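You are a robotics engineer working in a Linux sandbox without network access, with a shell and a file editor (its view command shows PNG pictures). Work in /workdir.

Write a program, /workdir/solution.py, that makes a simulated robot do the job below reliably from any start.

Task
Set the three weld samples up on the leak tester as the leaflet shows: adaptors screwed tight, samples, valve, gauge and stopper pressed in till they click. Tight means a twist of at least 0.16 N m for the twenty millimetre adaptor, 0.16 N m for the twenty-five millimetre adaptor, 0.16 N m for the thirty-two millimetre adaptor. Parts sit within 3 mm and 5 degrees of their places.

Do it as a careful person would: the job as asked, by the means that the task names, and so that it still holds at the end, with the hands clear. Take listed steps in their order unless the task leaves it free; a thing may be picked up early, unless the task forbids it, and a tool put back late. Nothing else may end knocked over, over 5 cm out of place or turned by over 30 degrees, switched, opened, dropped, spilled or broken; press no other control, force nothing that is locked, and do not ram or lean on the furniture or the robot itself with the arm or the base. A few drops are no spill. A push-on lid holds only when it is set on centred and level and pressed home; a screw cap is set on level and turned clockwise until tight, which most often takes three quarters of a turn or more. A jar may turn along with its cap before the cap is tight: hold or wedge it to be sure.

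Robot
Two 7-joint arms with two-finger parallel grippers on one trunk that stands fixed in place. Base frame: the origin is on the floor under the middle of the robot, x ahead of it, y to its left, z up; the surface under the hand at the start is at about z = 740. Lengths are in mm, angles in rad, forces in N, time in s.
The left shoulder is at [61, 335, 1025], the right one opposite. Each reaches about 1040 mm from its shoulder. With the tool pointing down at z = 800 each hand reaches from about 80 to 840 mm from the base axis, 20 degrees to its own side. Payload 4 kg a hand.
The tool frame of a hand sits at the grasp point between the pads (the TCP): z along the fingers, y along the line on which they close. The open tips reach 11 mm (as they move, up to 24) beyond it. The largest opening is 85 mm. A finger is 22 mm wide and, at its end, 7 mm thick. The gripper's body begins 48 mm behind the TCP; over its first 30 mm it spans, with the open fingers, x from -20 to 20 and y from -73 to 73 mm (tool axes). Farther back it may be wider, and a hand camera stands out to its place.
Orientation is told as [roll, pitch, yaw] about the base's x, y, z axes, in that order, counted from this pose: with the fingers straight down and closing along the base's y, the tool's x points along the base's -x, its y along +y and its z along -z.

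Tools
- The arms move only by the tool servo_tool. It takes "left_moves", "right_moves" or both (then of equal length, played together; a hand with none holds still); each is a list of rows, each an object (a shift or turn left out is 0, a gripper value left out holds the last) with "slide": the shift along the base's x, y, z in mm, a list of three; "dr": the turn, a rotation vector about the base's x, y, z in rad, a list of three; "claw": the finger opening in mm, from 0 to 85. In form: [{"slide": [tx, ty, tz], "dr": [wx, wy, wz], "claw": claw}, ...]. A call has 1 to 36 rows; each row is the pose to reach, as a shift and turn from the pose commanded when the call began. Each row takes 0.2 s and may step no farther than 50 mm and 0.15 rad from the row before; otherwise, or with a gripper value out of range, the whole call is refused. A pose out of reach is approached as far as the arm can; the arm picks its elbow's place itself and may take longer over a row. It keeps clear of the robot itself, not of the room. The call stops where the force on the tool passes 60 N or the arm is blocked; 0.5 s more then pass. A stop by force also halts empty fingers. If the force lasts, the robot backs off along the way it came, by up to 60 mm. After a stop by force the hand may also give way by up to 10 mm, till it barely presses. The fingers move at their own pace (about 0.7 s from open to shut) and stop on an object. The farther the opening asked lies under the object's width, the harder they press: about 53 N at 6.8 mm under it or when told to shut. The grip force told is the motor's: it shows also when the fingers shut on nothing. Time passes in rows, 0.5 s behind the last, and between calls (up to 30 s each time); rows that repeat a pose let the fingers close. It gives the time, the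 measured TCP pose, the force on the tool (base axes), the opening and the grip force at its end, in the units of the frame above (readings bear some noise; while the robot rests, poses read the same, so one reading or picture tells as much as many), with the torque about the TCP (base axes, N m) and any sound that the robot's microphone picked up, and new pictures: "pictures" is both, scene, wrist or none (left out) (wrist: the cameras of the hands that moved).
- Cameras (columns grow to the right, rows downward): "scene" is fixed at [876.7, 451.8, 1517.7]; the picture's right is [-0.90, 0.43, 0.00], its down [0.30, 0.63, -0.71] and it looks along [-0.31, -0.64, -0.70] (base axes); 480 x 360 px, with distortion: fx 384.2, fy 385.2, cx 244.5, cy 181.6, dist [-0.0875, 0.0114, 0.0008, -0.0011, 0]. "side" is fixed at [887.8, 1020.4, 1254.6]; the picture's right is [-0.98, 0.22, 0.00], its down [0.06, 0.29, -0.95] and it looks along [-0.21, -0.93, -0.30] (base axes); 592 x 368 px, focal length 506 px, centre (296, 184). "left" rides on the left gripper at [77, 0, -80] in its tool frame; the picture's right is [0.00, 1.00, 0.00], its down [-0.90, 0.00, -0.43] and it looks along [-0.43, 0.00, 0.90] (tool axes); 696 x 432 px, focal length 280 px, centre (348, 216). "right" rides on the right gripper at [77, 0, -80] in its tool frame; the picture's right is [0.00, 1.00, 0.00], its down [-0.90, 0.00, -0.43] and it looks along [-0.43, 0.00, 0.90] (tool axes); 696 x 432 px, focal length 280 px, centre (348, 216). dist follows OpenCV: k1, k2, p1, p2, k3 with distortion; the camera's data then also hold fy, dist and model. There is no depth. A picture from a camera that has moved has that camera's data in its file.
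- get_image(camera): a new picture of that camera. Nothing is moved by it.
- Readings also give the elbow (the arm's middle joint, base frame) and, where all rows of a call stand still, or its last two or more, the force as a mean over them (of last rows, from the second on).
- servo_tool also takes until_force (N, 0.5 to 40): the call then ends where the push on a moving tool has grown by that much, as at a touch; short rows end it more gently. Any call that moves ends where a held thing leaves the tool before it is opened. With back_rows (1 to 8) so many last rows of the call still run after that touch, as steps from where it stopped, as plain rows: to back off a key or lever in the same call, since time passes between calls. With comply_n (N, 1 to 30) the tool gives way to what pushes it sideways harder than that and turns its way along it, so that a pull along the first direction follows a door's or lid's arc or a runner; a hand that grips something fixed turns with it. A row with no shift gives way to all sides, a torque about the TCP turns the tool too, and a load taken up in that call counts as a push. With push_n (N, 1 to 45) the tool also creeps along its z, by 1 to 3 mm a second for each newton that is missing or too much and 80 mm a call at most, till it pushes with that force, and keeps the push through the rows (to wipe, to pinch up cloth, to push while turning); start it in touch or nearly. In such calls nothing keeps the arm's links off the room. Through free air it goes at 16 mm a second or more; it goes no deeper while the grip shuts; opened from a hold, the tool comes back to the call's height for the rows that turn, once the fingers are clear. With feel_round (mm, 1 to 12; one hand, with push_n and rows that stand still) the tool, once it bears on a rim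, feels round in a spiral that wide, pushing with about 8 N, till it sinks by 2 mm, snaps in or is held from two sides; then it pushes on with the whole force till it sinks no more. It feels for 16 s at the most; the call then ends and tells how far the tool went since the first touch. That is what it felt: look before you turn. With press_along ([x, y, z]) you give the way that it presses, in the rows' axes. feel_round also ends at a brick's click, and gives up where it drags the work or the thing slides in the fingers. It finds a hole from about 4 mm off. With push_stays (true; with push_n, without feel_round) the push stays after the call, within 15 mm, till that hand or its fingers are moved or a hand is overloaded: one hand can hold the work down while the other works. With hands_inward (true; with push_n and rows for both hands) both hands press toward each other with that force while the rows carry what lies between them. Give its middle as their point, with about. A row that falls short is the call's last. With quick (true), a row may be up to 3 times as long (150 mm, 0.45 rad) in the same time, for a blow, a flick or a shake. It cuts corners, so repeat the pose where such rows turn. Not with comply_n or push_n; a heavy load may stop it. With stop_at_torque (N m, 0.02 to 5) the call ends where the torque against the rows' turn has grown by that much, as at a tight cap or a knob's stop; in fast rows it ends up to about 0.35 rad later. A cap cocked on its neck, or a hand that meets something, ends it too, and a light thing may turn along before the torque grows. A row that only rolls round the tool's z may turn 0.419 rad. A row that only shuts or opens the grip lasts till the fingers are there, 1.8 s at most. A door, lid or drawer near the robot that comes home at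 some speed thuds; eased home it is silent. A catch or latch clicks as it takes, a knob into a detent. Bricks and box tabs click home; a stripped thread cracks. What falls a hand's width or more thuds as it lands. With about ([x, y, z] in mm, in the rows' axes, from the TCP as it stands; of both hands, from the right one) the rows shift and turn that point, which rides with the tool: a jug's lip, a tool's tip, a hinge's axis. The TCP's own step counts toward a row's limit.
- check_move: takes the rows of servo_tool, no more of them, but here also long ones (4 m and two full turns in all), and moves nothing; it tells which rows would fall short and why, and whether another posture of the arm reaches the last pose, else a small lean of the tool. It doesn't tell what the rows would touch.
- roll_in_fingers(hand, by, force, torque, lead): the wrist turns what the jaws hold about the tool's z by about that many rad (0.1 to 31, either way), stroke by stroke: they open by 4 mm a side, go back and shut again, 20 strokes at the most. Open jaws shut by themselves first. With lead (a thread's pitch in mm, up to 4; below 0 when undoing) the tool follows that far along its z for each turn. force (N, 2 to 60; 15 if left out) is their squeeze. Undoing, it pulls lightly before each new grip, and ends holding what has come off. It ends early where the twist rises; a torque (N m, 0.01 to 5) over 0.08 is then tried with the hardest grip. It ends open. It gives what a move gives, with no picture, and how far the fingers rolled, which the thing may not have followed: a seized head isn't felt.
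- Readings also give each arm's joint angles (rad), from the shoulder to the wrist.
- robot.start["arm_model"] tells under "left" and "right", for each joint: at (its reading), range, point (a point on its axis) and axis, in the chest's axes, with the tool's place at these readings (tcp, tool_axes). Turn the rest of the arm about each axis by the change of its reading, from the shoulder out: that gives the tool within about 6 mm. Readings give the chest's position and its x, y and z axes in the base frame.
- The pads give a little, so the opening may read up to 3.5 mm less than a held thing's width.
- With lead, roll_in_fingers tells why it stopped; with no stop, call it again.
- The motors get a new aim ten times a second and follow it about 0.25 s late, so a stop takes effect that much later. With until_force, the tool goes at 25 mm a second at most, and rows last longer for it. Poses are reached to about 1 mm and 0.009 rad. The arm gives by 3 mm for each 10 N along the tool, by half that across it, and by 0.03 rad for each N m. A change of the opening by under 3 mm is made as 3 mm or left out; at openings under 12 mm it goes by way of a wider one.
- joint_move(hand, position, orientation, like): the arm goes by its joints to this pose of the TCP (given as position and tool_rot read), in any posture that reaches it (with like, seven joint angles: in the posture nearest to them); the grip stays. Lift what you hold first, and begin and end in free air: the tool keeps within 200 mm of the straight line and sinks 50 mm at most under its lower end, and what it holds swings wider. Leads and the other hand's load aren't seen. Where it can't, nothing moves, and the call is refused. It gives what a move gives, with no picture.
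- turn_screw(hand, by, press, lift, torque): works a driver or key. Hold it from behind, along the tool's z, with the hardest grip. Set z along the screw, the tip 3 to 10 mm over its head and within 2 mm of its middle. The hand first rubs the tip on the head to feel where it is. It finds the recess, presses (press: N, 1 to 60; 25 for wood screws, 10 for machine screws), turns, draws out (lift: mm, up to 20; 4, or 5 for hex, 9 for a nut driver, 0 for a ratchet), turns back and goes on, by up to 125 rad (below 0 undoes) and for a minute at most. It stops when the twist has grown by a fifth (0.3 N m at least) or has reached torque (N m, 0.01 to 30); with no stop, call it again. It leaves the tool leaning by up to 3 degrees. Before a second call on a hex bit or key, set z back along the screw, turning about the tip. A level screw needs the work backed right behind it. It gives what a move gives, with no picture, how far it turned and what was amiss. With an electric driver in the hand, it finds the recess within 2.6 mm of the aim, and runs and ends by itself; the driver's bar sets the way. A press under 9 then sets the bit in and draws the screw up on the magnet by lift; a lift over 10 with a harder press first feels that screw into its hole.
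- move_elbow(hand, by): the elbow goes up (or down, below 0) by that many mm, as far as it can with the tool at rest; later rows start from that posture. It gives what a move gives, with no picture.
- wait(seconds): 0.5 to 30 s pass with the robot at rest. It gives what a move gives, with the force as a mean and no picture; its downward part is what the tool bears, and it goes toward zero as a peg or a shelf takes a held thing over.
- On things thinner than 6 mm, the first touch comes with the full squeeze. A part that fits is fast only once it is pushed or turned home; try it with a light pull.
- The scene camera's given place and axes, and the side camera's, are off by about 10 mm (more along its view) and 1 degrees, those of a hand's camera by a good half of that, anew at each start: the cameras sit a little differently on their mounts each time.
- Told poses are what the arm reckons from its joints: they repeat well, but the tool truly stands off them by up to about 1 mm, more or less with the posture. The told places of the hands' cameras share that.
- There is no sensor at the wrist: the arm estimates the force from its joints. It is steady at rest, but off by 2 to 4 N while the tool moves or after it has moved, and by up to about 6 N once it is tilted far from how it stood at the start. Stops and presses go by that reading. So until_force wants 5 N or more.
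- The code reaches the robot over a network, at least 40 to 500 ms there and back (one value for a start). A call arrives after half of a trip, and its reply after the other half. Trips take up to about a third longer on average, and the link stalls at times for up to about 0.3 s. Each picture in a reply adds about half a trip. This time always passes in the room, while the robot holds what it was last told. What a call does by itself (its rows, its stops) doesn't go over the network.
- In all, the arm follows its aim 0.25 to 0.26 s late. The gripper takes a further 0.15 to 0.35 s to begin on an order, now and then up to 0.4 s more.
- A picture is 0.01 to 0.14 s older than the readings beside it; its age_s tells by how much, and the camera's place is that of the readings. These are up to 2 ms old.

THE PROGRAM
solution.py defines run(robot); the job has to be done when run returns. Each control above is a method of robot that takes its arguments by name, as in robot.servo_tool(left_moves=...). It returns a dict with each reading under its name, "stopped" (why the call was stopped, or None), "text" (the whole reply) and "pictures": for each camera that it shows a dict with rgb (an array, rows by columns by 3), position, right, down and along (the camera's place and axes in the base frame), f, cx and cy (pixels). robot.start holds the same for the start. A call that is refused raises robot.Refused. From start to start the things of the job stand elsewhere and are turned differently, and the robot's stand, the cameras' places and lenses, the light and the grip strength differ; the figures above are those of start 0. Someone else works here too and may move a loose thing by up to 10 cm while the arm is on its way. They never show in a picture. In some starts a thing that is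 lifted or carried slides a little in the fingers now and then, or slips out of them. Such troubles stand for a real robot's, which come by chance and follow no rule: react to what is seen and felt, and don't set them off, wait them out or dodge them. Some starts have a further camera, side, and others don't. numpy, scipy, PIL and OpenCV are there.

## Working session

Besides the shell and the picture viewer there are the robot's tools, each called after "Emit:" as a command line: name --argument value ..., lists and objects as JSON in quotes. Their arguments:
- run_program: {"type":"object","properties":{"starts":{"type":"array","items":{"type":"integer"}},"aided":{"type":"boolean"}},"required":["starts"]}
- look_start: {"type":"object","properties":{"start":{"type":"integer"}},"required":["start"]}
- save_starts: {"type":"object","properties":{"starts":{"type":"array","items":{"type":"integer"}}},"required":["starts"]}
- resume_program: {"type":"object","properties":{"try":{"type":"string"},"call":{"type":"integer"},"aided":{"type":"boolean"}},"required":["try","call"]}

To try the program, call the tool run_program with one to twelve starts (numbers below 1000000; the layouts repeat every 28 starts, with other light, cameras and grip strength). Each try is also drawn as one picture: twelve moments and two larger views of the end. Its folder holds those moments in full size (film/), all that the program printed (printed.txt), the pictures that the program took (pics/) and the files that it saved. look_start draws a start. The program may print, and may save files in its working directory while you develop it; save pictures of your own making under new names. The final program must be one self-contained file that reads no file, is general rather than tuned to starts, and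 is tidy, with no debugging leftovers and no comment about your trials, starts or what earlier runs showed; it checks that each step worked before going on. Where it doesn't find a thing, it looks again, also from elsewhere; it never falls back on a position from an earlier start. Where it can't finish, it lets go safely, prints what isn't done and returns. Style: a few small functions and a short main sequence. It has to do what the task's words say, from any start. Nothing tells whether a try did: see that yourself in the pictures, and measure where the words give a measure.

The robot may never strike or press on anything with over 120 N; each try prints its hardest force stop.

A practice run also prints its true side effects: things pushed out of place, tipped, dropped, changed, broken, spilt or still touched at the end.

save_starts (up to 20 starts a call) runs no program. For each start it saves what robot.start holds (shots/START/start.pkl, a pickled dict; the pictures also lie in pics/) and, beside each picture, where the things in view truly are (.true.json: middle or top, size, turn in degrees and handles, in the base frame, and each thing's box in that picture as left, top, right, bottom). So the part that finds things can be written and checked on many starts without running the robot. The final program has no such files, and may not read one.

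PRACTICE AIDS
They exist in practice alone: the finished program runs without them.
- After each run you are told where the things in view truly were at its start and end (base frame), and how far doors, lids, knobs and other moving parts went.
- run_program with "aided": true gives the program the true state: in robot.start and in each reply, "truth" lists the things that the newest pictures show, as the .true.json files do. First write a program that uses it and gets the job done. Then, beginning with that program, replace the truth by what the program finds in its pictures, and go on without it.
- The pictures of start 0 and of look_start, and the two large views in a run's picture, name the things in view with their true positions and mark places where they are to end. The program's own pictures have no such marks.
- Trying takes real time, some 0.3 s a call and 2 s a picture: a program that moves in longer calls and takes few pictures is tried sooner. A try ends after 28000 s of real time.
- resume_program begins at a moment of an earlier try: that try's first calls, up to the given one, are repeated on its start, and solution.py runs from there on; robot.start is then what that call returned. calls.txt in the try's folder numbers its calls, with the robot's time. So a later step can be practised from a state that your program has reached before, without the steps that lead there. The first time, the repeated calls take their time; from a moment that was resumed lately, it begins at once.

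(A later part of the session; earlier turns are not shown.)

```bash
cd /workdir; cat src/a_geometry.py src/b_models.py
```

```text
"""Set three weld samples up on the leak tester: adaptors, then samples, then valve, gauge, stopper.

Every thing is a set of boxes and cylinders. These models are fitted to the pictures of the hand
cameras, and the same models tell which grips and arm moves are free. Units: mm, rad, N.
"""
import itertools
from collections import namedtuple
from contextlib import suppress

import cv2
import numpy as np
from numpy.linalg import inv, norm
from scipy.spatial.transform import Rotation

X, Y, Z = np.eye(3)
PI = np.pi
TABLE_HEIGHT = 740.0
GREEN, BLUE, RED, GREY, BLACK, BRASS, WOOD = range(7)  # the most telling colours first


# ---------------------------------------------------------------- geometry

def frame(at=(0, 0, 0), turn=(0, 0, 0)):
    """A pose from a position and a rotation vector; arrays of them give arrays of poses."""
    at, turn = np.broadcast_arrays(np.asarray(at, float), np.asarray(turn, float))
    pose = np.zeros(at.shape[:-1] + (4, 4))
    matrices = Rotation.from_rotvec(turn.reshape(-1, 3).copy()).as_matrix()
    pose[..., :3, :3] = matrices.reshape(at.shape + (3,))
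    pose[..., :3, 3] = at
    pose[..., 3, 3] = 1
    return pose


def shift(axis, by):
    return frame(at=np.multiply.outer(by, axis))


def spin(axis, by):
    return frame(turn=np.multiply.outer(by, axis))


def place_of(pose):
    return pose[..., :3, 3]


def turn_of(pose):
    vectors = Rotation.from_matrix(pose[..., :3, :3].reshape(-1, 3, 3)).as_rotvec()
    return vectors.reshape(pose.shape[:-2] + (3,))


def carry(pose, points):
    return points @ np.swapaxes(pose[..., :3, :3], -1, -2) + pose[..., None, :3, 3]


def unit(vectors):
    return vectors / np.maximum(norm(vectors, axis=-1, keepdims=True), 1e-9)


def swing(start, end):
    """The rotation vector that takes one direction to another by the shortest way."""
    axis = np.cross(start, end)
    return unit(axis) * np.arctan2(norm(axis, axis=-1), np.sum(start * end, -1))[..., None]


def grid(*ranges):
    return np.array(list(itertools.product(*ranges)), float)


def pairs(first, second):
    """Each of the first indices with each of the second, as two arrays."""
    return np.array(list(itertools.product(first, second)), int).reshape(-1, 2).T


def circle(count):
    return np.arange(count) * 2 * PI / count


def cheapest(costs, count):
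    """The indices of the lowest costs that are finite, in their order."""
    return np.argsort(costs)[:min(count, np.isfinite(costs).sum())]


Solid = namedtuple("Solid", "pose half round colour hole", defaults=[0])


def box(x, y, z, colour=BLACK):
    low, high = np.sort([x, y, z]).T
    return Solid(frame((low + high) / 2), (high - low) / 2, False, colour)


def tube(radius, z, colour=BLACK, hole=0, at=(0, 0)):
    half = np.array([radius, radius, (z[1] - z[0]) / 2])
    return Solid(frame([*at, np.mean(z)]), half, True, colour, hole)


def rod(start, end, radius, colour=BLACK):
    along = np.subtract(end, start)
    pose = frame(start, swing(Z, along + 1e-6 * X))
    return moved(pose, [tube(radius, (0, norm(along)), colour)])[0]


def moved(pose, solids):
    return [solid._replace(pose=pose @ solid.pose) for solid in solids]


def skin(solids, step):
    """Points on the surface of the solids, at most a step apart."""
    points = []
    for solid in solids:
        ticks = [np.linspace(-h, h, int(np.ceil(2 * h / step)) + 1) for h in solid.half]
        if solid.round:
            angle, z = grid(circle(int(2 * PI * solid.half[0] / step) + 4), ticks[2]).T
            local = np.c_[solid.half[0] * np.cos(angle), solid.half[0] * np.sin(angle), z]
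        else:
            local = grid(*ticks)
            local = local[(abs(local) > solid.half - 1e-6).any(1)]
        points.append(carry(solid.pose, local))
    return np.concatenate(points)


def clearance(points, solids, most=40.0):
    """The least distance from each cloud of points to the solids, below zero where it is inside."""
    flat = points.reshape(-1, 3).astype(np.float32).T.copy()
    low, high = flat.min(1, initial=np.inf) - most, flat.max(1, initial=-np.inf) + most
    least = np.full(flat.shape[1], most, np.float32)
    for solid in solids:
        axes, middle = solid.pose[:3, :3].astype(np.float32), place_of(solid.pose)
        extent = abs(axes) @ solid.half
        if (middle - extent > high).any() or (middle + extent < low).any():
            continue
        x, y, z = abs(axes.T @ flat - (middle @ axes).astype(np.float32)[:, None])
        a, b, c = solid.half.tolist()
        side = np.sqrt(x * x + y * y) - a if solid.round else np.maximum(x - a, y - b)
        if solid.hole:
            side = np.maximum(side, solid.hole - a - side)
        np.minimum(least, np.maximum(side, z - c), out=least)
    return least.reshape(points.shape[:-1]).min(-1)


def cast(eye, points, solids):
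    """What each ray from the eye through a point meets first: (share of the way, index or -1)."""
    nearest, which = np.full(len(points), np.inf), np.full(len(points), -1)
    for index, solid in enumerate(solids):
        start = (eye - place_of(solid.pose)) @ solid.pose[:3, :3]
        way = ((points - eye) @ solid.pose[:3, :3] + 1e-9).T
        ends = np.array([-solid.half - start, solid.half - start])[..., None] / way
        enter, leave = ends.min(0).max(0), ends.max(0).min(0)
        if solid.round:
            square = way[0] ** 2 + way[1] ** 2
            middle = -(start[:2] @ way[:2]) / square
            outer, inner = (np.sqrt(np.maximum(middle ** 2 + (radius ** 2 - start[:2] @ start[:2]) / square, 0))
                            for radius in (solid.half[0], solid.hole))
            enter, leave = np.maximum(enter, middle - outer), np.minimum(leave, middle + outer)
            enter = np.where(abs(enter - middle) < inner, middle + inner, enter)
        hit = (enter < leave) & (enter > 0) & (enter < nearest)
        nearest[hit], which[hit] = enter[hit], index
    return nearest, which


def edges(solid, eye, step):
    """Points on a solid's edges and outline as seen from the eye, and the edges' directions."""
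    def line(middle, axis):
        count = int(2 * solid.half @ axis / step + 0.5)
        along = (np.arange(count) - (count - 1) / 2) * step
        return middle + np.outer(along, axis), np.tile(axis, (count, 1))

    if solid.round:
        radius, _, half = solid.half
        x, y, _ = (eye - place_of(solid.pose)) @ solid.pose[:3, :3]
        rim = spin(Z, circle(int(2 * PI * radius / step) + 6))[:, :3, :3]
        pieces = [(rim @ [out, 0, end], rim @ Y) for end in (-half, half) for out in (radius, solid.hole) if out]
        grazing = np.arctan2(y, x) + np.array([-1, 1]) * np.arccos(min(radius / (np.hypot(x, y) + 1e-9), 1))
        pieces += [line(radius * side, Z) for side in spin(Z, grazing)[:, :3, 0]]
    else:
        pieces = [line(np.roll([0, a, b], k) * solid.half, np.eye(3)[k]) for k in range(3) for a in (-1, 1) for b in (-1, 1)]
    points, directions = map(np.concatenate, zip(*pieces))
    return carry(solid.pose, points), directions @ solid.pose[:3, :3].T


# ---------------------------------------------------------------- the hand and its grips

PLAY = 4.0  # between each open finger and the part
LEANS = np.radians([0, 180] + [side * lean for side in (-1, 1)
                               for lean in (8, 16, 30, 40, 50, 60, 75, 90, 105, 120, 135, 150)])


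def finger_reach(gap):
    """How far the finger tips stand beyond the tool's point at this opening."""
    return np.sqrt(57.15 ** 2 - (gap / 2 - 5.3) ** 2) - 32.6


def hand_solids(gap, play=0.0):
    """The gripper in its tool frame, with room to open by the play; the fingers' ends come first."""
    tip, inner, outer = finger_reach(gap), gap / 2, gap / 2 + play
    finger = [box((-11, 11), (inner, outer + 6.5), (tip - 37.5, tip)),
              box((-8, 8), (inner + 6.5, outer + 12.5), (tip - 45, tip - 6.5)),
              box((-14, 14), (inner + 2, outer + 31), (tip - 58, tip - 44)),
              box((-19, 19), (0, outer + 31), (-88, tip - 54))]
    return [solid for link in finger for solid in [link] + moved(spin(Z, PI), [link])] + [
        box((-20, 20), (-42, 42), (-100, -48)), box((-55, 40), (-30, 30), (-125, -85)),
        tube(38, (-170, -100)), tube(46, (-340, -170)), box((62, 98), (-16, 16), (-140, -82)),
        box((35, 72), (-46, 46), (-168, -138))]


class Fingers:
    """Points on the gripper when it is shut to this width, with room to open by the play."""

    def __init__(self, width, play):
        self.width, self.opening, hand = width, width + 2 * play, hand_solids(width, play)
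        self.fingers, self.body = skin(hand[:4], 7.5), skin(hand[4:], 22)
        self.hand = np.r_[self.fingers[::3], self.body]
        self.open_pads = skin(hand_solids(self.opening)[:2], 7.5)


class Grip(Fingers):
    """The ways to hold a part across one stretch of its axis, as tool poses in the part's frame."""

    def __init__(self, shape, low, high, width, cost=0.0, spins=circle(24)):
        super().__init__(width, PLAY)
        self.middle, tip = (low + high) / 2, finger_reach(width)
        height, lean, depth = grid(np.arange(low + 3, high, 6), LEANS, [1, 5, 9, 14]).T
        holds = shift(Z, height) @ spin(Y, PI + lean) @ shift(Z, depth - tip)
        across, _, along = carry(inv(holds), np.outer(np.arange(low, high) + 0.5, Z)).T
        contact = np.sum((abs(across) < 11) & (along < tip - 2) & (along > tip - 36), 0)
        holds, spun = spin(Z, np.array(spins))[:, None] @ holds, spin(Z, spins[0]) @ holds
        free = (clearance(carry(spun, self.fingers), shape) > -0.3) & (clearance(carry(spun, self.body), shape) > 4)
        costs = cost + np.maximum(1 - contact / 22, 0) + (14 - depth) / 40
        usable = free & (contact >= 7)
        self.holds, self.costs = holds[:, usable].reshape(-1, 4, 4), np.tile(costs[usable], len(spins))


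# ---------------------------------------------------------------- the things of the job

ENTERED = 8.0  # a part that is less than this over its seat has passed the rim of its base's mouth


class Thing:
    """Solids with a pose in the base frame; the pose is None as long as it isn't known."""

    def __init__(self, name, shape, pose=None):
        self.name, self.shape, self.pose, self.done = name, shape, pose, True

    @property
    def solids(self):
        return [] if self.pose is None else moved(self.pose, self.shape)


class Part(Thing):
    """A loose part. Its z axis runs from the end that is put in to the end that stays on top.

    It goes into its base's mouth (a point in the base's frame) by the given depth."""

    def __init__(self, name, shape, lying, grips, base, mouth, depth):
        super().__init__(name, shape)
        self.base, self.mouth, self.depth = base, mouth, depth
        self.done, self.ready, self.shifts = False, False, 0  # ready: set in, but not yet pressed home
        self.crown = 2 * shape[-1].half[0] - 11  # the opening at which the finger tips stand on its top
        self.grips = [Grip(shape, *grip) for grip in grips]
        self.skin = skin(shape, 4)
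        self.length = self.skin[:, 2].max()
        self.rests = np.array([self.grounded(spin(Y, lean)) for lean in np.radians([0, 180, lying])])

    def grounded(self, attitude):
        """The attitude, shifted so that the part stands or lies on z = 0 with its middle over 0."""
        pose = attitude @ shift(Z, -self.length / 2)
        return shift(Z, -carry(pose, self.skin)[:, 2].min()) @ pose

    @property
    def middle(self):
        return place_of(self.pose @ shift(Z, self.length / 2))

    @property
    def seat(self):
        """Its upright pose when it is home in its base."""
        return frame(place_of(self.base.pose @ frame(self.mouth)) - self.depth * Z)

    @property
    def in_mouth(self):
        x, y, z = carry(inv(self.seat) @ self.pose, np.outer([0, self.length], Z)).T
        return np.hypot(x[0], y[0]) < 4 and z[0] < ENTERED and z[1] > 0.9 * self.length

    def centre(self, height):
        """Take it to stand upright, so high over its seat."""
        self.pose = self.seat @ shift(Z, height) @ spin(Z, np.arctan2(self.pose[1, 0], self.pose[0, 0]))


class Adaptor(Part):
    def __init__(self, tester, bore, width):
        shape = [tube(width / 2, (0, 14), BRASS), tube(width / 2, (14, 28), BRASS, bore / 2 + 0.6),
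                 tube(width / 2 - 1, (28, 32), BLUE, bore / 2 + 0.6)]
        mouth = (0, NIPPLES[bore][0], 43)
        super().__init__(f"{bore} mm adaptor", shape, -90, [(0, 28, width)], tester, mouth, 9)


class Sample(Part):
    def __init__(self, adaptor, bore, length, socket):
        neck = length - socket
        shape = [tube(bore / 2, (0, neck), GREEN), tube(bore / 2 + 4.5, (neck, length), GREEN)]
        grips = [(neck, length, bore + 9), (0, neck, bore, 0.3)]
        super().__init__(f"{bore} mm sample", shape, np.degrees(4.5 / neck) - 90, grips, adaptor, 32 * Z, 18)


class Valve(Part):
    def __init__(self, sample):
        shape = [tube(9.8, (0, 12), BRASS), tube(14.5, (12, 26), BRASS), tube(8, (26, 44), BRASS),
                 tube(3, (44, 50), BRASS), tube(15, (50, 58), RED)]
        super().__init__("valve", shape, -89, [(12, 26, 29), (50, 58, 30)], sample, sample.length * Z, 11)


class Gauge(Part):
    """Its dial looks along its x axis; its bright rim mirrors the table."""

    def __init__(self, sample):
        case = moved(frame([0, 0, 56], PI / 2 * Y), [tube(25, (-9, 9), WOOD), tube(24, (-10, 10), GREY)])
        shape = [tube(12.3, (0, 12), BRASS), tube(17, (12, 26), BRASS), tube(6, (26, 31), BRASS)] + case
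        grips = [(50, 62, 50, 0, [0, PI]), (42, 70, 20, 0.3, [PI / 2, -PI / 2]), (12, 26, 34, 0.5, [0, PI])]
        super().__init__("gauge", shape, -96, grips, sample, sample.length * Z, 11)
        self.crown = 0


class Stopper(Part):
    def __init__(self, sample):
        shape = [tube(15.8, (0, 12)), tube(20.5, (12, 26)), tube(15, (26, 40))]
        super().__init__("stopper", shape, -90, [(12, 26, 41), (26, 40, 30, 0.2)], sample, sample.length * Z, 11)


# In the tester's frame x points to the wall, y along the tester, and z = 0 is the table's top.
NIPPLES = {20: (90, 6.6), 25: (0, 8.35), 32: (-90, 10.5)}  # bore: place along the tester, radius
TESTER = [box((-28, 28), (-125, 125), (0, 32), GREY)] + [
    tube(radius, (32, 43), BRASS, at=(0, along)) for along, radius in NIPPLES.values()]
TABLE = [box((-225, 325), (-385, 385), (-30, 0), WOOD)]
FITTINGS = [box((-22, 22), (-150, 150), (0, 7)), box((28, 78), (-7, 7), (0, 23), BLUE),
            box((-125, 75), (217, 273), (0, 17), WOOD), box((-125, 75), (-273, -217), (0, 17), WOOD)]
ROOM = [box((-2000, 2000), (-2000, 2000), (-500, 0)), box((325, 900), (-2000, 2000), (0, 2000)),
        box((-2000, 2000), (-2000, -1120), (0, 2000))]
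UNSEEN = [box((90, 330), (-280, 280), (0, 275)), box((-235, 315), (-380, 380), (0, 100)),
          box((240, 900), (-2000, -500), (0, 2000)), box((240, 900), (500, 2000), (0, 2000))]
EASEL = frame([-96.5, 0, 4], PI / 6 * Y)
LEAFLET = moved(EASEL, [box((0, 2), (-210, 210), (0, 299), GREY)])
LEAFLET_ROOM = moved(EASEL, [box((-1, 25), (-211, 211), (-10, 302))])
ROBOT = [box((-130, 130), (-450, 450), (690, 760)), tube(70, (0, 1700))]
```

```bash
cd /workdir; cat src/c_vision.py; cat dev/hooks.py; ls runs | tail -20
```

```text
# ---------------------------------------------------------------- seeing

CAMERA = frame([77, 0, -79.3]) @ spin(Y, -0.4455) @ spin(Z, PI / 2)  # in the tool frame


class View:
    """One picture; that of a hand's camera also knows the arm and how the hand stood."""

    def __init__(self, picture, arm=None):
        self.rgb, self.arm = np.asarray(picture["rgb"]), arm
        axes = np.transpose([picture["right"], picture["down"], picture["along"]])
        self.told = frame(picture["position"], Rotation.from_matrix(axes).as_rotvec())
        self.focal, self.middle = picture["f"], np.array([picture["cx"], picture["cy"]]) - 0.5
        self.bend = picture.get("dist", [0, 0])[:2]
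        self.hand = moved(arm.pose, hand_solids(arm.gap)[:8]) if arm else []

    @property
    def pose(self):
        return self.told @ self.arm.mount.pose if self.arm else self.told

    def project(self, points):
        pose = self.pose
        local = (points - place_of(pose)) @ pose[:3, :3]
        flat = local[..., :2] / np.maximum(local[..., 2:], 1)
        if any(self.bend):
            square = np.minimum(np.sum(flat ** 2, -1, keepdims=True), 2)
            flat = flat * (1 + self.bend[0] * square + self.bend[1] * square ** 2)
        return (flat * self.focal + self.middle).astype(np.float32)

    def rays(self, pixels):
        return unit(np.c_[(pixels - self.middle) / self.focal, np.ones(len(pixels))]) @ self.pose[:3, :3].T

    def shows(self, points, solids, colour=None):
        """Which points lie in the picture unhidden; with a colour: and before a thing of another."""
        eye, pixels = place_of(self.pose), self.project(points)
        share, hit = cast(eye, points, solids + self.hand)
        shown = (1 - share) * norm(points - eye, axis=1) < 1
        if colour is not None:
            shown &= np.array([solid.colour for solid in solids + self.hand] + [colour])[hit] != colour
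        return shown & (pixels > 3).all(1) & (pixels < np.array(self.rgb.shape[1::-1]) - 4).all(1)

    def learn_colours(self, table):
        """How well each pixel suits each colour, judged against the colour of the table's top."""
        def over(value, low, high):
            return np.clip((value - low) / (high - low), 0, 1)

        self.light = cv2.GaussianBlur(self.rgb.astype(np.float32), (0, 0), 0.7) / np.float32(table.mean())
        level = np.log((self.light * table.mean() + 8) / (table + 8)).astype(np.float32)
        red, bright, blue = level[..., 0] - level[..., 1], level[..., 1], level[..., 2] - level[..., 1]
        neutral = over(blue - red, 0.12, 0.28) * over(red, -0.6, -0.4) * over(blue, 0.65, 0.45)
        maps = {GREEN: over(red, -0.4, -0.8) * over(blue, 0.1, -0.2), BLUE: over(blue, 0.4, 0.65) * over(red, 0.3, 0),
                RED: over(red, 0.35, 0.7), BRASS: over(blue, -0.1, -0.3) * over(red, -0.5, -0.3),
                BLACK: np.maximum(neutral * over(bright, 0.2, -0.2), over(bright, -1, -1.4)),
                GREY: neutral * over(bright, -0.6, -0.2)}
        maps[WOOD] = over(np.hypot(red, blue), 0.25, 0.12)
        self.colours = [np.uint8(255 * maps[colour]) for colour in sorted(maps)]

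    def suits(self, colours, pixels):
        """How well the pixels (last but one axis: one for each colour) suit the colours, 0 to 1."""
        result = np.zeros(pixels.shape[:-1], np.float32)
        for colour in set(colours):
            result[..., colours == colour] = sample(self.colours[colour], pixels[..., colours == colour, :]) / 255
        return result


def sample(image, pixels):
    flat = np.ascontiguousarray(pixels, np.float32).reshape(-1, pixels.shape[-2], 2)
    values = cv2.remap(image, flat, None, cv2.INTER_LINEAR)
    return values.reshape(pixels.shape[:-1] + image.shape[2:])


def guess_bench(views):
    """Roughly where the tester is: a pale bar of its size with the brown top all round it."""
    def mean(image, size, ahead, left):
        return np.roll(cv2.blur(image, size), (-ahead, -left), (0, 1))

    cells = grid(range(-700, 700, 5), range(-700, 700, 5), [32]).reshape(280, 280, 3)
    found = []
    for heading in np.radians(range(-90, 90, 5)):
        points, score = carry(frame([550, 100, TABLE_HEIGHT], heading * Z), cells), 0
        for view in views:
            pale = np.log(view.rgb[..., 2].astype(np.float32) + 30)
            flat = cv2.remap(pale, view.project(points), None, cv2.INTER_LINEAR, borderMode=cv2.BORDER_REPLICATE)
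            steps = [mean(flat, (16, 8), 0, v) - mean(flat, (16, 5), u, v) for u in (-11, 11) for v in (-16, 0, 16)]
            steps += [mean(flat, (16, 8), 0, 16 * end) - mean(flat, (5, 8), 0, 31 * end) for end in (-1, 1)]
            contrast = np.clip(np.sort(steps, 0)[:3].mean(0), 0, 0.7)
            score = score + cv2.dilate(contrast, np.ones((7, 7))) + 0.2 * contrast
        found.append((score.max(), frame(points.reshape(-1, 3)[score.argmax()] - 32 * Z, heading * Z)))
    return max(found, key=lambda entry: entry[0])[1]


def find_edges(view, thing, others, width):
    """Match the thing's visible edges with edges in the picture, up to width pixels to each side.

    Gives the model's points, the edges' normals, the pixels found and how good each one is."""
    eye, own = place_of(view.pose), thing.solids
    step = max(norm(eye - place_of(thing.pose)) / 80, max(solid.half.max() for solid in own) / 25)
    points, directions = map(np.concatenate, zip(*(edges(solid, eye, step) for solid in own)))
    seen = view.shows(points, own + others)
    points, pixels = points[seen], view.project(points[seen])
    along = unit(view.project(points + directions[seen]) - pixels)
    normals = along @ np.array([[0, 1], [-1, 0]])
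    solids = own + others
    hits = cast(eye, eye + view.rays(np.r_[pixels - 1.5 * normals, pixels + 1.5 * normals]), solids + view.hand)[1]
    hits = hits.reshape(2, -1)
    colours = np.array([solid.colour for solid in solids + view.hand] + [-1])[hits]
    sides = np.where(hits < len(own), colours, -1)
    keep = (sides.max(0) >= 0) & (hits.max(0) < len(solids))
    points, pixels, along, normals, sides = points[keep], pixels[keep], along[keep], normals[keep], sides[:, keep]
    worth = np.where(colours[0] == colours[1], 0.3, 1.0)[keep]
    if not keep.any():
        return points, normals, pixels, worth, worth
    offsets = np.arange(-width - 2, width + 2.1, 0.5)
    lines = pixels + offsets[:, None, None] * normals
    profile = sum(sample(view.light, lines + aside * along) for aside in (-1.2, 0, 1.2)) / 3
    slope = norm(profile[2:] - profile[:-2], axis=2)
    before, here, after = slope[2:-4], slope[3:-3], slope[4:-2]
    merit = here / (here + 0.05 + 0.05 * profile[4:-4].mean(2)) * (here >= np.maximum(before, after))
    for side, other, beside in ((*sides, lines[:-8]), (*sides[::-1], lines[8:])):
        match = view.suits(np.where(side < 0, other, side), beside)
        merit = merit * (0.25 + 0.75 * np.where(side < 0, 1 - match, match))
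    best = np.argmax(merit / (1 + (offsets[4:-4, None] / width) ** 2), 0), np.arange(len(points))
    peak = 0.25 * (after - before)[best] / np.maximum((2 * here - before - after)[best], 1e-6)
    found = pixels + (offsets[4:-4][best[0]] + np.clip(peak, -0.5, 0.5))[:, None] * normals
    return carry(inv(thing.pose), points), normals, found, merit[best], worth


def fit(things, views, others, loose, widths=(8, 5, 3, 2, 2)):
    """Move what is loose till the things' edges lie on those of the views; tell how well they do.

    loose lists (thing or camera mount, frame to move it in, spread of its six freedoms)."""
    def put(change):
        for (item, pivot, spread), home, part in zip(loose, homes, change.reshape(-1, 6)):
            item.pose = pivot @ frame(*(part * spread).reshape(2, 3)) @ inv(pivot) @ home

    def misses(change):
        put(change)
        return np.concatenate([np.sum(normals * (view.project(carry(thing.pose, points)) - found), 1)
                               for view, thing, points, normals, found, _, _ in matches])

    homes, change = [item.pose for item, _, _ in loose], np.zeros(6 * len(loose))
    for width in widths:
        matches = [(view, thing, *find_edges(view, thing, others + [
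            solid for other in things if other is not thing for solid in other.solids], width))
                   for view in views for thing in things]
        merit, worth = (np.concatenate([match[k] for match in matches]) for k in (5, 6))
        miss = misses(change)
        slopes = np.array([(misses(change + nudge) - miss) / 0.02 for nudge in 0.02 * np.eye(len(change))])
        step = np.zeros(len(change))
        for scale in (width / 2, width / 3, width / 4):
            weighted = slopes * merit * worth / (1 + ((miss + step @ slopes) / scale) ** 2) / width
            step = -np.linalg.solve(weighted @ slopes.T + np.eye(len(change)), weighted @ miss + change)
        change = change + step
        miss = misses(change)
    return np.sum(worth * merit / (1 + miss ** 4)) / (worth.sum() + 10)


def guesses(part, rest, views, others, cells):
    """The likeliest poses of a part that rests in this way over one of the cells, by its colours."""
    eye, below = 5000 * Z, grid(range(-48, 49, 6), range(-24, 25, 6), [0])
    share, hit = cast(eye, below, moved(rest, part.shape))
    colours = np.array([solid.colour for solid in part.shape] + [WOOD])[hit]
    points = eye + (below[colours != WOOD] - eye) * share[colours != WOOD, None]
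    colours = colours[colours != WOOD]
    weights = 1 / np.bincount(colours)[colours] / len(set(colours))
    telling = points[colours == colours.min()]
    anchor = telling[norm(telling - telling.mean(0), axis=1).argmin()]
    spots = cells + anchor[2] * Z
    suit = np.array([view.suits(np.array([colours.min()]), view.project(spots[:, None]))[:, 0] for view in views])
    spots, suit = spots[suit.max(0) > 0.5], suit[:, suit.max(0) > 0.5]
    seen = np.array([view.shows(spots, others, colours.min()) for view in views])
    support = (suit * seen).sum(0) / (seen.sum(0) + 0.5)
    best = np.argsort(-support)[:min(500, np.sum(support > 0.3))]
    if not len(best):
        return []
    poses = frame(spots[best, None], np.outer(circle(20), Z)) @ frame(-anchor)
    score = np.zeros(poses.shape[:2])
    for view, shown in zip(views, seen[:, best]):
        if shown.any():
            score[shown] += view.suits(colours, view.project(carry(poses[shown], points))) @ weights
    score, poses = (score / (seen[:, best].sum(0)[:, None] + 0.5)).ravel(), poses.reshape(-1, 4, 4) @ rest
    ends, found = carry(poses, np.outer([0, part.length], Z)), []
    while len(found) < 3 and score.max() > 0.3:
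        index = score.argmax()
        found.append(poses[index])
        score[norm(ends - ends[index], axis=2).max(1) < 25] = 0
    return found


def refine(part, views, others):
    """Fit a loose part to the nearest views that show it; tell how well it fits.

    If it fits about as well resting on the flat top under it, it is taken to do so."""
    marks = carry(part.pose, part.skin[::len(part.skin) // 12])
    views = [view for view in views if view.shows(marks, others).mean() > 0.5]
    views = sorted(views, key=lambda view: norm(place_of(view.pose) - part.middle))[:4]
    if not views:
        return 0
    widths = [width for width in (16, 10) if width * norm(place_of(views[0].pose) - part.middle) < 3000]
    loose = (part, frame(part.middle), [5, 5, 3, 0.05, 0.05, 0.2])
    quality = fit([part], views, others, [loose], widths + [6, 4, 3, 2])
    free, ends = part.pose, np.outer([0, part.length], Z)
    ground = part.middle - Z * min(cast(part.middle, part.middle[None] - Z, others)[0][0], 1000)
    rests = (frame(ground, np.outer(circle(240), Z))[:, None] @ part.rests).reshape(-1, 4, 4)
    errors = norm(carry(rests, ends) - carry(free, ends), axis=2).max(1)
    if errors.min() < 4:
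        part.pose = rests[np.argmin(errors - rests[:, :3, 0] @ free[:3, 0])]
        resting = fit([part], views, others, [(part, frame(part.middle), [3, 3, 0, 0, 0, 0.1])], (3, 2, 2))
        if resting > 0.85 * quality and clearance(carry(part.pose, part.skin), others) > -2:
            return resting
    part.pose = free
    return quality


def find_dial(gauge, views, others):
    """Turn the gauge's model round if the dial's fine marks show on its back, or none on its face."""
    votes = 0
    for view, side in itertools.product(views, (1, -1)):
        points = carry(gauge.pose, grid([10.1 * side], range(-13, 14), range(43, 70)))
        shown, bright = view.shows(points, gauge.solids + others), view.light[..., 1]
        if shown.mean() > 0.5:
            pixels = view.project(points[shown])
            marks = sample(1 - (bright + 0.01) / (cv2.morphologyEx(bright, cv2.MORPH_CLOSE, np.ones((7, 7))) + 0.01), pixels)
            votes += side * cv2.contourArea(cv2.convexHull(pixels)) * min(np.percentile(marks, 90) - 0.09, 0.07)
    if votes < 0:
        gauge.pose = gauge.pose @ spin(Z, PI)


def search(part, views, others, cells):
    """Put the part where it best fits the views, over one of the cells; tell how well it fits."""
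    def attempt(start):
        part.pose = start
        quality = refine(part, views, others)
        room = clearance(carry(part.pose, part.skin)[:, None], others)
        results.append((quality * (room.min() > -6 and np.median(room) > 0) - 0.05 * (part.pose[2, 2] < -0.5), part.pose))
        results.sort(key=lambda result: -result[0])

    results, known = [], [part.pose] * (part.pose is not None) + ([part.seat] if part.base.done else [])
    for start in known + [guess for rest in part.rests for guess in guesses(part, rest, views, others, cells)]:
        attempt(start)
    if not results:
        return 0
    part.pose = results[0][1]
    if abs(part.pose[2, 2]) < 0.5:
        attempt(frame(part.middle, PI * Z) @ frame(-part.middle) @ part.pose)
    search.results = results  # DEV
    quality, part.pose = results[0]
    if isinstance(part, Gauge):
        find_dial(part, views, others)
    return quality




import pickle as _pk, time as _tm
class _Log:
    def __init__(s,robot):
        s._r=robot; s.start=robot.start; s.Refused=robot.Refused; s._f=open('log.pkl','wb')
        s._put('start',{},robot.start)
    def _put(s,name,kw,r):
        r=dict(r)
        if 'pictures' in r:
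            r['pictures']={k:{**{a:b for a,b in c.items() if a!='rgb'},'png':cv2.imencode('.png',np.asarray(c['rgb'])[...,::-1])[1]} for k,c in r['pictures'].items()}
        _pk.dump((name,kw,r),s._f); s._f.flush()
    def __getattr__(s,name):
        f=getattr(s._r,name)
        def call(**kw):
            r=f(**kw); s._put(name,kw,r); return r
        return call
import builtins as _b
_out=open('dev.txt','w')
def print(*a):
    _b.print(*a,file=_out,flush=True)
    if any(w in str(a) for w in ('Setback','Not done','NO WAY','CAUGHT','real ')): _b.print(*a)
_run=run
def run(robot):
    np.set_printoptions(precision=2,suppress=True,linewidth=170)
    t=_tm.time(); c=_tm.process_time()
    try: _run(_Log(robot))
    finally: print('real %.0f cpu %.0f'%(_tm.time()-t,_tm.process_time()-c), _tm.strftime('%H:%M:%S'))
018_start16
018_start25
018_start6
018_start8
019_start0
019_start1
019_start10
019_start13
019_start16
019_start25
019_start3
019_start6
020_start1
020_start11
020_start17
020_start19
020_start2
020_start24
020_start4
020_start5
```

```bash
cd /workdir; cat runs/020_start17/dev.txt | cut -c1-200 | grep -v "turn \|found\|seen" | head -150
```

```text
calibrated left 6 0.58
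48 fit_part 25 mm adaptor left 39 0.1 [0. 0.]
  again 0.44 2.1
  descend 71.9 [-0.08 -0.04  0.14] F [ 1.7 -1.4 -0.1] T 0.06 gap 47.2 0.0  
  in hand 0.32 0.41 [0.29 0.14 0.83] -2.2
  in hand 0.41 0.42 [-0.13  0.25 -0.22] -0.0
  descend 80.9 [0.83 0.25 6.14] F [ 1.5  1.3 -2.4] T 0.2 gap 38.8 36.1 (left hand): the force on the too 
  descend 82.0 [0.83 0.15 6.14] F [1.2 1.  0.2] T 0.16 gap 38.8 36.2 (left hand): the force on the too 
   twist -0.05 0.51 -0.09 
164 fit_part 32 mm adaptor left 46 0.8 [16. 16.]
  again 0.44 1.6
  descend 171.7 [-0.91  0.19 -0.34] F [ 1.2 -0.8  0.2] T -0.01 gap 54.4 0.1  
  in hand 0.39 0.43 [0.46 0.06 0.38] -1.4
  in hand 0.44 0.45 [-0.22  0.71  0.78] -0.0
  descend 181.9 [0.9  0.3  5.56] F [ 3.1 -0.1 -2.4] T 0.1 gap 46.0 45.4 (left hand): the force on the too 
  descend 183.1 [0.8  0.4  5.56] F [ 3.   0.7 -3.2] T 0.08 gap 46.0 46.1 (left hand): the force on the too 
   twist -0.09 0.79 0.02 
261 fit_part 20 mm adaptor left 34 0.3 [8. 8.]
  again 0.38 0.1
  descend 269.9 [-0.42 -0.4  -0.85] F [-0.1 -0.3  1.1] T 0.08 gap 42.4 0.0  
  in hand 0.38 0.4 [-0.51  0.68 -0.19] -0.7
  in hand 0.36 0.39 [-0.71  0.49  0.08] 0.3
  descend 278.6 [ 0.96 -0.3   5.15] F [ 1.1 -1.7 -0.5] T 0.14 gap 34.0 46.0 (left hand): the force on the too 
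  descend 279.7 [ 0.96 -0.3   5.15] F [ 2.2 -2.9 -0.3] T 0.2 gap 34.0 45.6 (left hand): the force on the too 
   twist -0.21 0.69 0.02 
calibrated left 6 0.55
412 drag_part 32 mm sample left 0.0 1.3 [9. 9.]
  again 0.61 0.7
  descend 434.0 [-0.05  0.04  1.01] F [0.3 0.5 0.9] T 0.16 gap 0.0 37.0  
  dragged [36.   -1.39  0.  ] 438.5 [ -0.4    1.02 -26.19] F [-0.5 -0.2  0.9] T 0.01 gap 0.0 35.4  
calibrated left 3 0.55
Setback at 482 s: the left hand has no way aside
calibrated left 6 0.59
532 drag_part gauge left 0 1.8 [17. 17.]
  again 0.34 0.9
  descend 557.7 [ 0.36 -0.11  2.03] F [ 0.4 -0.2  0.5] T 0.02 gap 0.0 38.1 (left hand): the force on the too 
  descend 558.5 [ 0.56 -0.11  1.83] F [ 0.9 -0.1  4.4] T 0.08 gap 0.0 37.9  
  dragged [-23.1    9.57   0.  ] 562.2 [ 1.19 -0.05 -2.07] F [ 0.3 -0.4  5.5] T 0.07 gap 0.0 37.6  
calibrated left 6 0.6
608 clear_part gauge left 34 2.5 [21. 21.]
  again 0.3 3.6
  descend 635.9 [-0.2   0.2   0.16] F [ 0.7 -0.4 -1.5] T 0.05 gap 41.6 0.1  
  in hand 0.23 0.32 [ 1.19 -0.42 -1.5 ] 1.1
  in hand 0.3 0.32 [ 0.75 -0.08 -0.25] 0.3
  descend 645.5 [-0.56 -0.12  3.46] F [-1.3 -0.4  1. ] T 0.03 gap 34.0 45.7 (left hand): the force on the too 
  descend 646.6 [-0.46 -0.02  3.46] F [-1.3  0.3 -0.7] T 0.0 gap 34.0 46.0 (left hand): the force on the too 
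653 clear_part valve left 30 3.0 [29. 29.]
  again 0.48 1.2
  descend 667.2 [ 0.16  0.55 -0.75] F [ 2.6 -1.3  1.4] T 0.17 gap 38.0 0.0  
  in hand 0.33 0.34 [-2.79  0.69  1.56] 4.0
  in hand 0.37 0.46 [-0.29 -0.93  0.33] -0.4
  descend 679.5 [ 0.52 -0.41  2.45] F [-0.6 -0.7 -1.2] T 0.13 gap 30.0 36.5 (left hand): the force on the too 
  descend 680.3 [ 0.42 -0.31  2.45] F [ 1.  -2.1  3.9] T 0.12 gap 30.0 36.9  
687 fit_part 25 mm sample left 34 2.1 [18. 75.]
  again 0.62 0.3
  descend 696.1 [-0.25  0.39 -0.4 ] F [ 1.4 -0.5  1.6] T 0.1 gap 41.6 0.1  
  in hand 0.46 0.49 [-0.91 -0.18  0.7 ] 1.8
  in hand 0.49 0.51 [ 1.39 -0.12 -0.47] -0.5
  descend 705.9 [0.06 0.13 0.69] F [-0.6  0.3  2.6] T -0.11 gap 34.0 40.6  
  push 15 708.1 [406.7 537.3 871.1] F [-2.3  0.7 13.8] T -0.02 gap 34.0 40.7  
  push 2 710.4 [406.5 536.9 871.4] F [-0.5  0.   2.5] T -0.02 gap 34.0 41.5  
  seated 710.4 [ 0.26 -0.37  0.69] F [-0.5  0.   2.5] T -0.02 gap 34.0 41.5  
720 press_part 25 mm sample left 23.0 0.0 [0. 0.]
  again 0.47 0.0
  descend 729.1 [-0.47 -0.14  1.02] F [-0.6 -1.3  3.2] T 0.13 gap 22.8 0.0  
  push 30 731.4 [419.1 524.9 907.8] F [-4.8 -2.5 30.1] T 0.08 gap 23.6 3.6  snap
  pressed 731.4 [ 0.33  0.16 -0.38] F [-4.8 -2.5 30.1] T 0.08 gap 23.6 3.6  snap
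Setback at 732 s: the left hand fell short: None
calibrated left 6 0.61
calibrated right 5 0.53
868 fit_part 32 mm sample left 41 2.0 [18. 75.]
  again 0.47 5.6
  descend 878.9 [0.93 0.06 0.06] F [-0.5  0.   0. ] T 0.05 gap 49.2 0.2  
  in hand 0.24 0.44 [-0.51 -0.85  3.13] -4.3
  in hand 0.18 0.35 [-0.97  0.31 -0.5 ] -0.2
  descend 890.5 [-0.54  1.14  2.12] F [5.1 1.  8.9] T 0.66 gap 41.2 36.2  
  descend 891.3 [-0.54  1.14  2.12] F [5.1 1.  8.9] T 0.68 gap 41.2 36.7  
  push 15 893.6 [423.8 417.7 859.5] F [ 4.9  0.4 16. ] T 0.68 gap 41.2 36.2  
  push 2 895.8 [423.6 418.  861.7] F [5.3 1.8 1.6] T 0.47 gap 41.2 37.2  
  seated 895.8 [-0.64  1.24  4.22] F [5.3 1.8 1.6] T 0.47 gap 41.2 37.2  
905 press_part 32 mm sample left 30.0 0.0 [0. 0.]
  again 0.08 0.0
Setback at 917 s: the 32 mm sample isn't where it was
calibrated left 6 0.62
955 fit_part 32 mm sample left 41 0.0 [0. 0.]
  again 0.24 0.0
  descend 975.2 [ 0.04  0.11 -0.22] F [ 0.3 -0.3  0. ] T 0.06 gap 49.2 0.1  
  push 15 978.9 [419.4 435.3 861.4] F [-1.4 -1.1 15.2] T -0.08 gap 40.8 36.4  
  push 2 981.2 [418.6 435.1 861.5] F [ 0.  -0.7  2.6] T 0.09 gap 40.8 36.4  
  seated 981.2 [0.14 0.31 0.08] F [ 0.  -0.7  2.6] T 0.09 gap 40.8 36.4  
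988 press_part 32 mm sample left 30.0 0.0 [0. 0.]
  again 0.27 0.0
  descend 995.5 [0.44 0.71 1.15] F [ 0.4 -0.6  1. ] T 0.04 gap 30.4 0.1 (left hand): the force on the too 
  push 30 997.8 [419.6 435.7 901.4] F [-4.7 -2.4 29.7] T -0.07 gap 29.6 11.6  snap
  pressed 997.8 [ 1.14  0.91 -0.25] F [-4.7 -2.4 29.7] T -0.07 gap 29.6 11.6  snap
Setback at 999 s: the left hand fell short: stopped in row 1 (left hand): the held thing left the tool; the commanded pose is now the measured one
calibrated left 6 0.59
1050 fit_part 20 mm sample left 29 1.4 [15. 75.]
  again 0.65 0.3
  descend 1070.6 [ 0.14 -0.78 -1.17] F [-0.8 -0.7 -0.5] T 0.06 gap 36.8 0.0  
  in hand 0.46 0.5 [-0.05 -0.01 -2.02] -0.1
  in hand 0.45 0.53 [ 1.94 -0.94 -1.34] -2.0
  descend 1084.2 [ 0.72 -0.18 17.15] F [ 0.2 -0.9 -0.4] T -0.21 gap 29.2 36.3 (left hand): the force on the too 
  descend 1085.4 [ 1.12 -0.08 15.15] F [ 0.7 -1.3 -0.2] T -0.22 gap 29.2 36.9 (left hand): the force on the too 
  feel 1104.1 [1.92 1.02 1.25] F [ 1.6 -1.2  6.1] T -0.19 gap 29.2 36.3  
  push 15 1106.3 [404.6 624.4 854.6] F [ 0.9 -0.7 16. ] T -0.25 gap 29.2 35.9  
  push 2 1108.6 [404.9 624.2 855.1] F [ 3.6 -0.5  1.7] T -0.3 gap 29.2 36.8  
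  seated 1108.6 [1.82 0.72 1.35] F [ 3.6 -0.5  1.7] T -0.3 gap 29.2 36.8  
1118 press_part 20 mm sample left 18.0 0.0 [0. 0.]
  again 0.57 0.0
  descend 1127.1 [-0.11  0.3   1.19] F [-0.4 -1.2  1.6] T -0.03 gap 18.0 0.0 (left hand): the force on the too 
  push 30 1129.4 [419.4 615.  896. ] F [-5.  -4.9 30.6] T -0.14 gap 18.8 3.7  snap
  pressed 1129.4 [ 0.59  0.6  -0.31] F [-5.  -4.9 30.6] T -0.14 gap 18.8 3.7  snap
Setback at 1130 s: the left hand fell short: None
calibrated left 6 0.62
1167 fit_part gauge left 50 3.5 [36. 60.]
  again 0.28 1.3
  descend 1188.0 [-0.27  0.17 -0.38] F [-3.  -1.4 -0.7] T 0.31 gap 58.4 0.1  
  in hand 0.2 0.25 [1.7  0.24 0.14] -2.7
  in hand 0.17 0.23 [ 1.6  -0.24  0.09] 0.4
  descend 1199.3 [ 0.34 -0.08  1.6 ] F [ 4.3 -1.8  3.5] T 0.46 gap 50.0 40.9 (left hand): the force on the too 
  descend 1200.2 [ 0.54 -0.08  1.5 ] F [ 3.9 -2.3  5.1] T 0.47 gap 50.0 41.0  
1208 fit_part gauge left 20 0.3 [0. 0.]
  again 0.19 0.1
  descend 1219.5 [-0.07 -0.31 -0.53] F [-0.4 -0.8  0.2] T 0.1 gap 28.0 0.0  
  swivelled 1.0 1223.6 [ 0.43 -0.61 -0.23] F [ 0.5 -0.9  0.4] T 0.06 gap 22.0 42.9  
  push 15 1225.8 [420.  524.4 939.7] F [-1.6 -1.5 16.4] T 0.05 gap 22.0 42.4  
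  push 2 1228.1 [419.5 524.5 940. ] F [-0.5 -0.8  1. ] T -0.11 gap 22.0 42.9  
  seated 1228.1 [ 0.73 -0.31 -0.23] F [-0.5 -0.8  1. ] T -0.11 gap 22.0 42.9  
1235 press_part gauge left 0 0.0 [0. 0.]
  again 0.17 0.7
  descend 1247.7 [0.63 0.39 0.09] F [-0.8 -1.5  1.6] T -0.11 gap 0.0 35.7  
  push 30 1249.9 [419.9 525.4 977.1] F [-4.9 -3.3 30.2] T -0.11 gap 0.0 35.8  snap
  pressed 1249.9 [ 1.13  0.59 -1.01] F [-4.9 -3.3 30.2] T -0.11 gap 0.0 35.8  snap
Setback at 1251 s: the left hand fell short: None
calibrated left 6 0.55
1291 fit_part valve left 30 2.8 [14. 75.]
  again 0.54 0.6
  descend 1309.5 [-1.01  0.26 -0.25] F [-1.7 -1.4 -0.8] T 0.04 gap 38.0 0.1  
  in hand 0.38 0.43 [0.21 0.61 0.26] -0.8
  in hand 0.11 0.38 [-1.81  0.18 -0.68] -1.6
  in hand 0.38 0.4 [-0.34  0.01  0.55] 0.8
  descend 1324.8 [0.32 1.23 4.58] F [ 1.1 -0.2  0. ] T -0.05 gap 29.6 36.4 (left hand): the force on the too 
  descend 1326.0 [0.32 0.43 4.18] F [ 1.2  0.3 -0.3] T -0.01 gap 29.6 36.5 (left hand): the force on the too 
  push 15 1328.3 [404.5 623.9 920.6] F [-0.6  1.5 12.9] T -0.05 gap 29.6 36.0  
  push 2 1330.5 [404.4 623.7 920.8] F [2.1 2.4 1.9] T -0.07 gap 29.6 35.8  
  seated 1330.5 [0.42 0.23 0.48] F [2.1 2.4 1.9] T -0.07 gap 29.6 35.8  
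1340 press_part valve left 19.0 0.0 [0. 0.]
  again 0.28 0.0
  descend 1353.8 [-0.32 -0.83  4.33] F [-0.2 -1.2  0.5] T 0.04 gap 18.4 0.1 (left hand): the force on the too 
```

```bash
cd /workdir; grep -h "twist" runs/020_*/dev.txt runs/019_*/dev.txt | head -80; cat dev/state.py; cat dev/t33.py
```

```text
   twist 0.14 0.38 0.02 
   twist 0.06 0.52 0.01 
   twist -0.05 0.46 -0.12 
   twist 0.13 0.72 -0.04 
   twist -0.67 0.78 0.08 
   twist 0.01 0.76 -0.14 
   twist -0.05 0.51 -0.09 
   twist -0.09 0.79 0.02 
   twist -0.21 0.69 0.02 
   twist -0.01 0.55 0.02 
   twist 0.02 0.81 -0.01 
   twist -0.11 0.71 0.05 
   twist -0.08 0.84 0.07 
   twist -0.04 0.56 0.13 
   twist -0.08 0.88 -0.04 
   twist 0.2 0.41 0.17 
   twist 0.03 0.67 0.1 
   twist 0.13 0.43 0.04 
   twist -0.03 0.57 -0.18 
   twist 0.05 0.43 0.08 
   twist -0.01 0.83 0.13 
   twist -0.15 0.61 0.08 
   twist 0.0 0.73 -0.08 
   twist -0.07 0.59 -0.18 
   twist 0.09 0.84 0.09 
   twist 0.03 0.76 0.14 
   twist 0.0 0.79 0.06 
   twist -0.05 0.13 0.04 
   twist -0.09 0.32 0.06 
   twist -0.06 0.57 -0.05 
   twist -0.07 0.64 -0.01 
   twist 0.07 0.16 -0.06 
   twist 0.03 0.19 -0.01 
   twist 0.01 0.09 -0.05 
   twist -0.08 0.16 -0.01 
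   twist -0.15 0.2 -0.01 
   twist -0.07 0.15 0.04 
   twist -0.1 0.28 0.01 
   twist 0.02 0.37 0.06 
   twist -0.1 0.51 0.06 
   twist -0.08 0.71 0.1 
   twist -0.01 0.2 0.04 
   twist 0.09 0.31 -0.05 
   twist -0.07 0.44 -0.14 
   twist 0.0 0.9 0.04 
   twist -0.03 0.58 0.18 
   twist 0.08 0.47 0.0 
   twist -0.04 0.57 0.06 
   twist -0.09 0.55 0.03 
   twist 0.09 0.7 0.06 
   twist 0.05 1.19 0.13 
   twist -0.03 0.34 0.02 
   twist -0.01 0.66 -0.03 
   twist 0.0 0.84 0.03 
   twist 0.03 0.71 0.16 
   twist 0.04 0.81 -0.02 
   twist 0.13 0.82 0.03 
   twist -0.04 0.38 0.05 
from data import *
def state(run,t=1e9):
    path=f'/workdir/runs/{run}'; L=load(path+'/log.pkl'); K=[]
    f=open(path+'/kept.pkl','rb')
    while True:
        try: K.append(pickle.load(f))
        except EOFError: break
    k=[k for k in K if k[1]<=t][-1]
    old=P.guess_bench; P.guess_bench=lambda v:k[5]; cell=Cell(Fake(L[0][2])); P.guess_bench=old
    cell.leaflet.pose=k[6]
    for p,q in zip(cell.parts,k[7]): p.pose=q
    cell.arm=[a for a in cell.arms if a.side==k[2]][0]; cell.arm.mount.pose=k[8]
    cell.link.reading=[r for n,kw,r in L if r['t']<=t][-1]; cell.by=dict(zip(KEYS,cell.parts))
    return cell,L
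from state import *
import warnings; warnings.simplefilter('ignore')
def why(arm,start,angles,goal,obstacles,body):
    for long_way in (0,1):
        for level in LEVELS:
            up, over = (shift(Z, max(level - pose[2, 3], 0)) @ pose for pose in (start, goal))
            across = rows_between(up, over, long_way)
            c=clearance(carry(glide(up, over, 2 * len(across), long_way), body), obstacles, 20).min()
            if c<20: continue
            path = np.r_[[start], rows_between(start, up), [up], across, [over], rows_between(over, goal)]
            trace = arm.follow(angles, path, obstacles); t2=arm.follow(angles,path,[])
            print('   ',long_way,level,len(path),len(trace),len(t2),trace[-1] if trace else None, arm.at_ease(trace[-1]) if trace else None); break
for run,t0,t1,key,planner in (('019_start1',351,367.6,'a20',plan_fitting),('019_start10',352,366.7,'a25',plan_clearing),('019_start10',894,905.5,'s32',plan_fitting),('019_start0',623,637.1,'s32',plan_fitting)):
    cell,L=state(run,t1); p=cell.by[key]; a=cell.arm; a.calibrated=True
    cell2,_=state(run,t1-2); p.pose=cell2.by[key].pose
    for q in cell.parts: q.done=q.in_mouth
    late=cell.link.reading; cell.link.reading=[r for n,kw,r in L if r['t']<=t0+.5][-1]
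    m=planner(cell,p); pick=p.pose@m.hold
    way=a.route(a.pose,a.angles,shift(Z,HOVER)@pick,cell.obstacles(),m.grip.hand)
    print(run,key,m.cost,place_of(pick),way[1]); why(a,pick,way[1],m.goal@m.hold,cell.obstacles(p)+cell.other(a).solids,laden(m))
    cell.link.reading=late; print(' actual',place_of(a.pose),a.angles,norm(turn_of(a.pose@inv(pick))))
    why(a,a.pose,a.angles,shift(Z,p.depth+14 if planner is plan_fitting else 20)@m.goal@m.hold,cell.obstacles(p)+cell.other(a).solids,laden(m))
```

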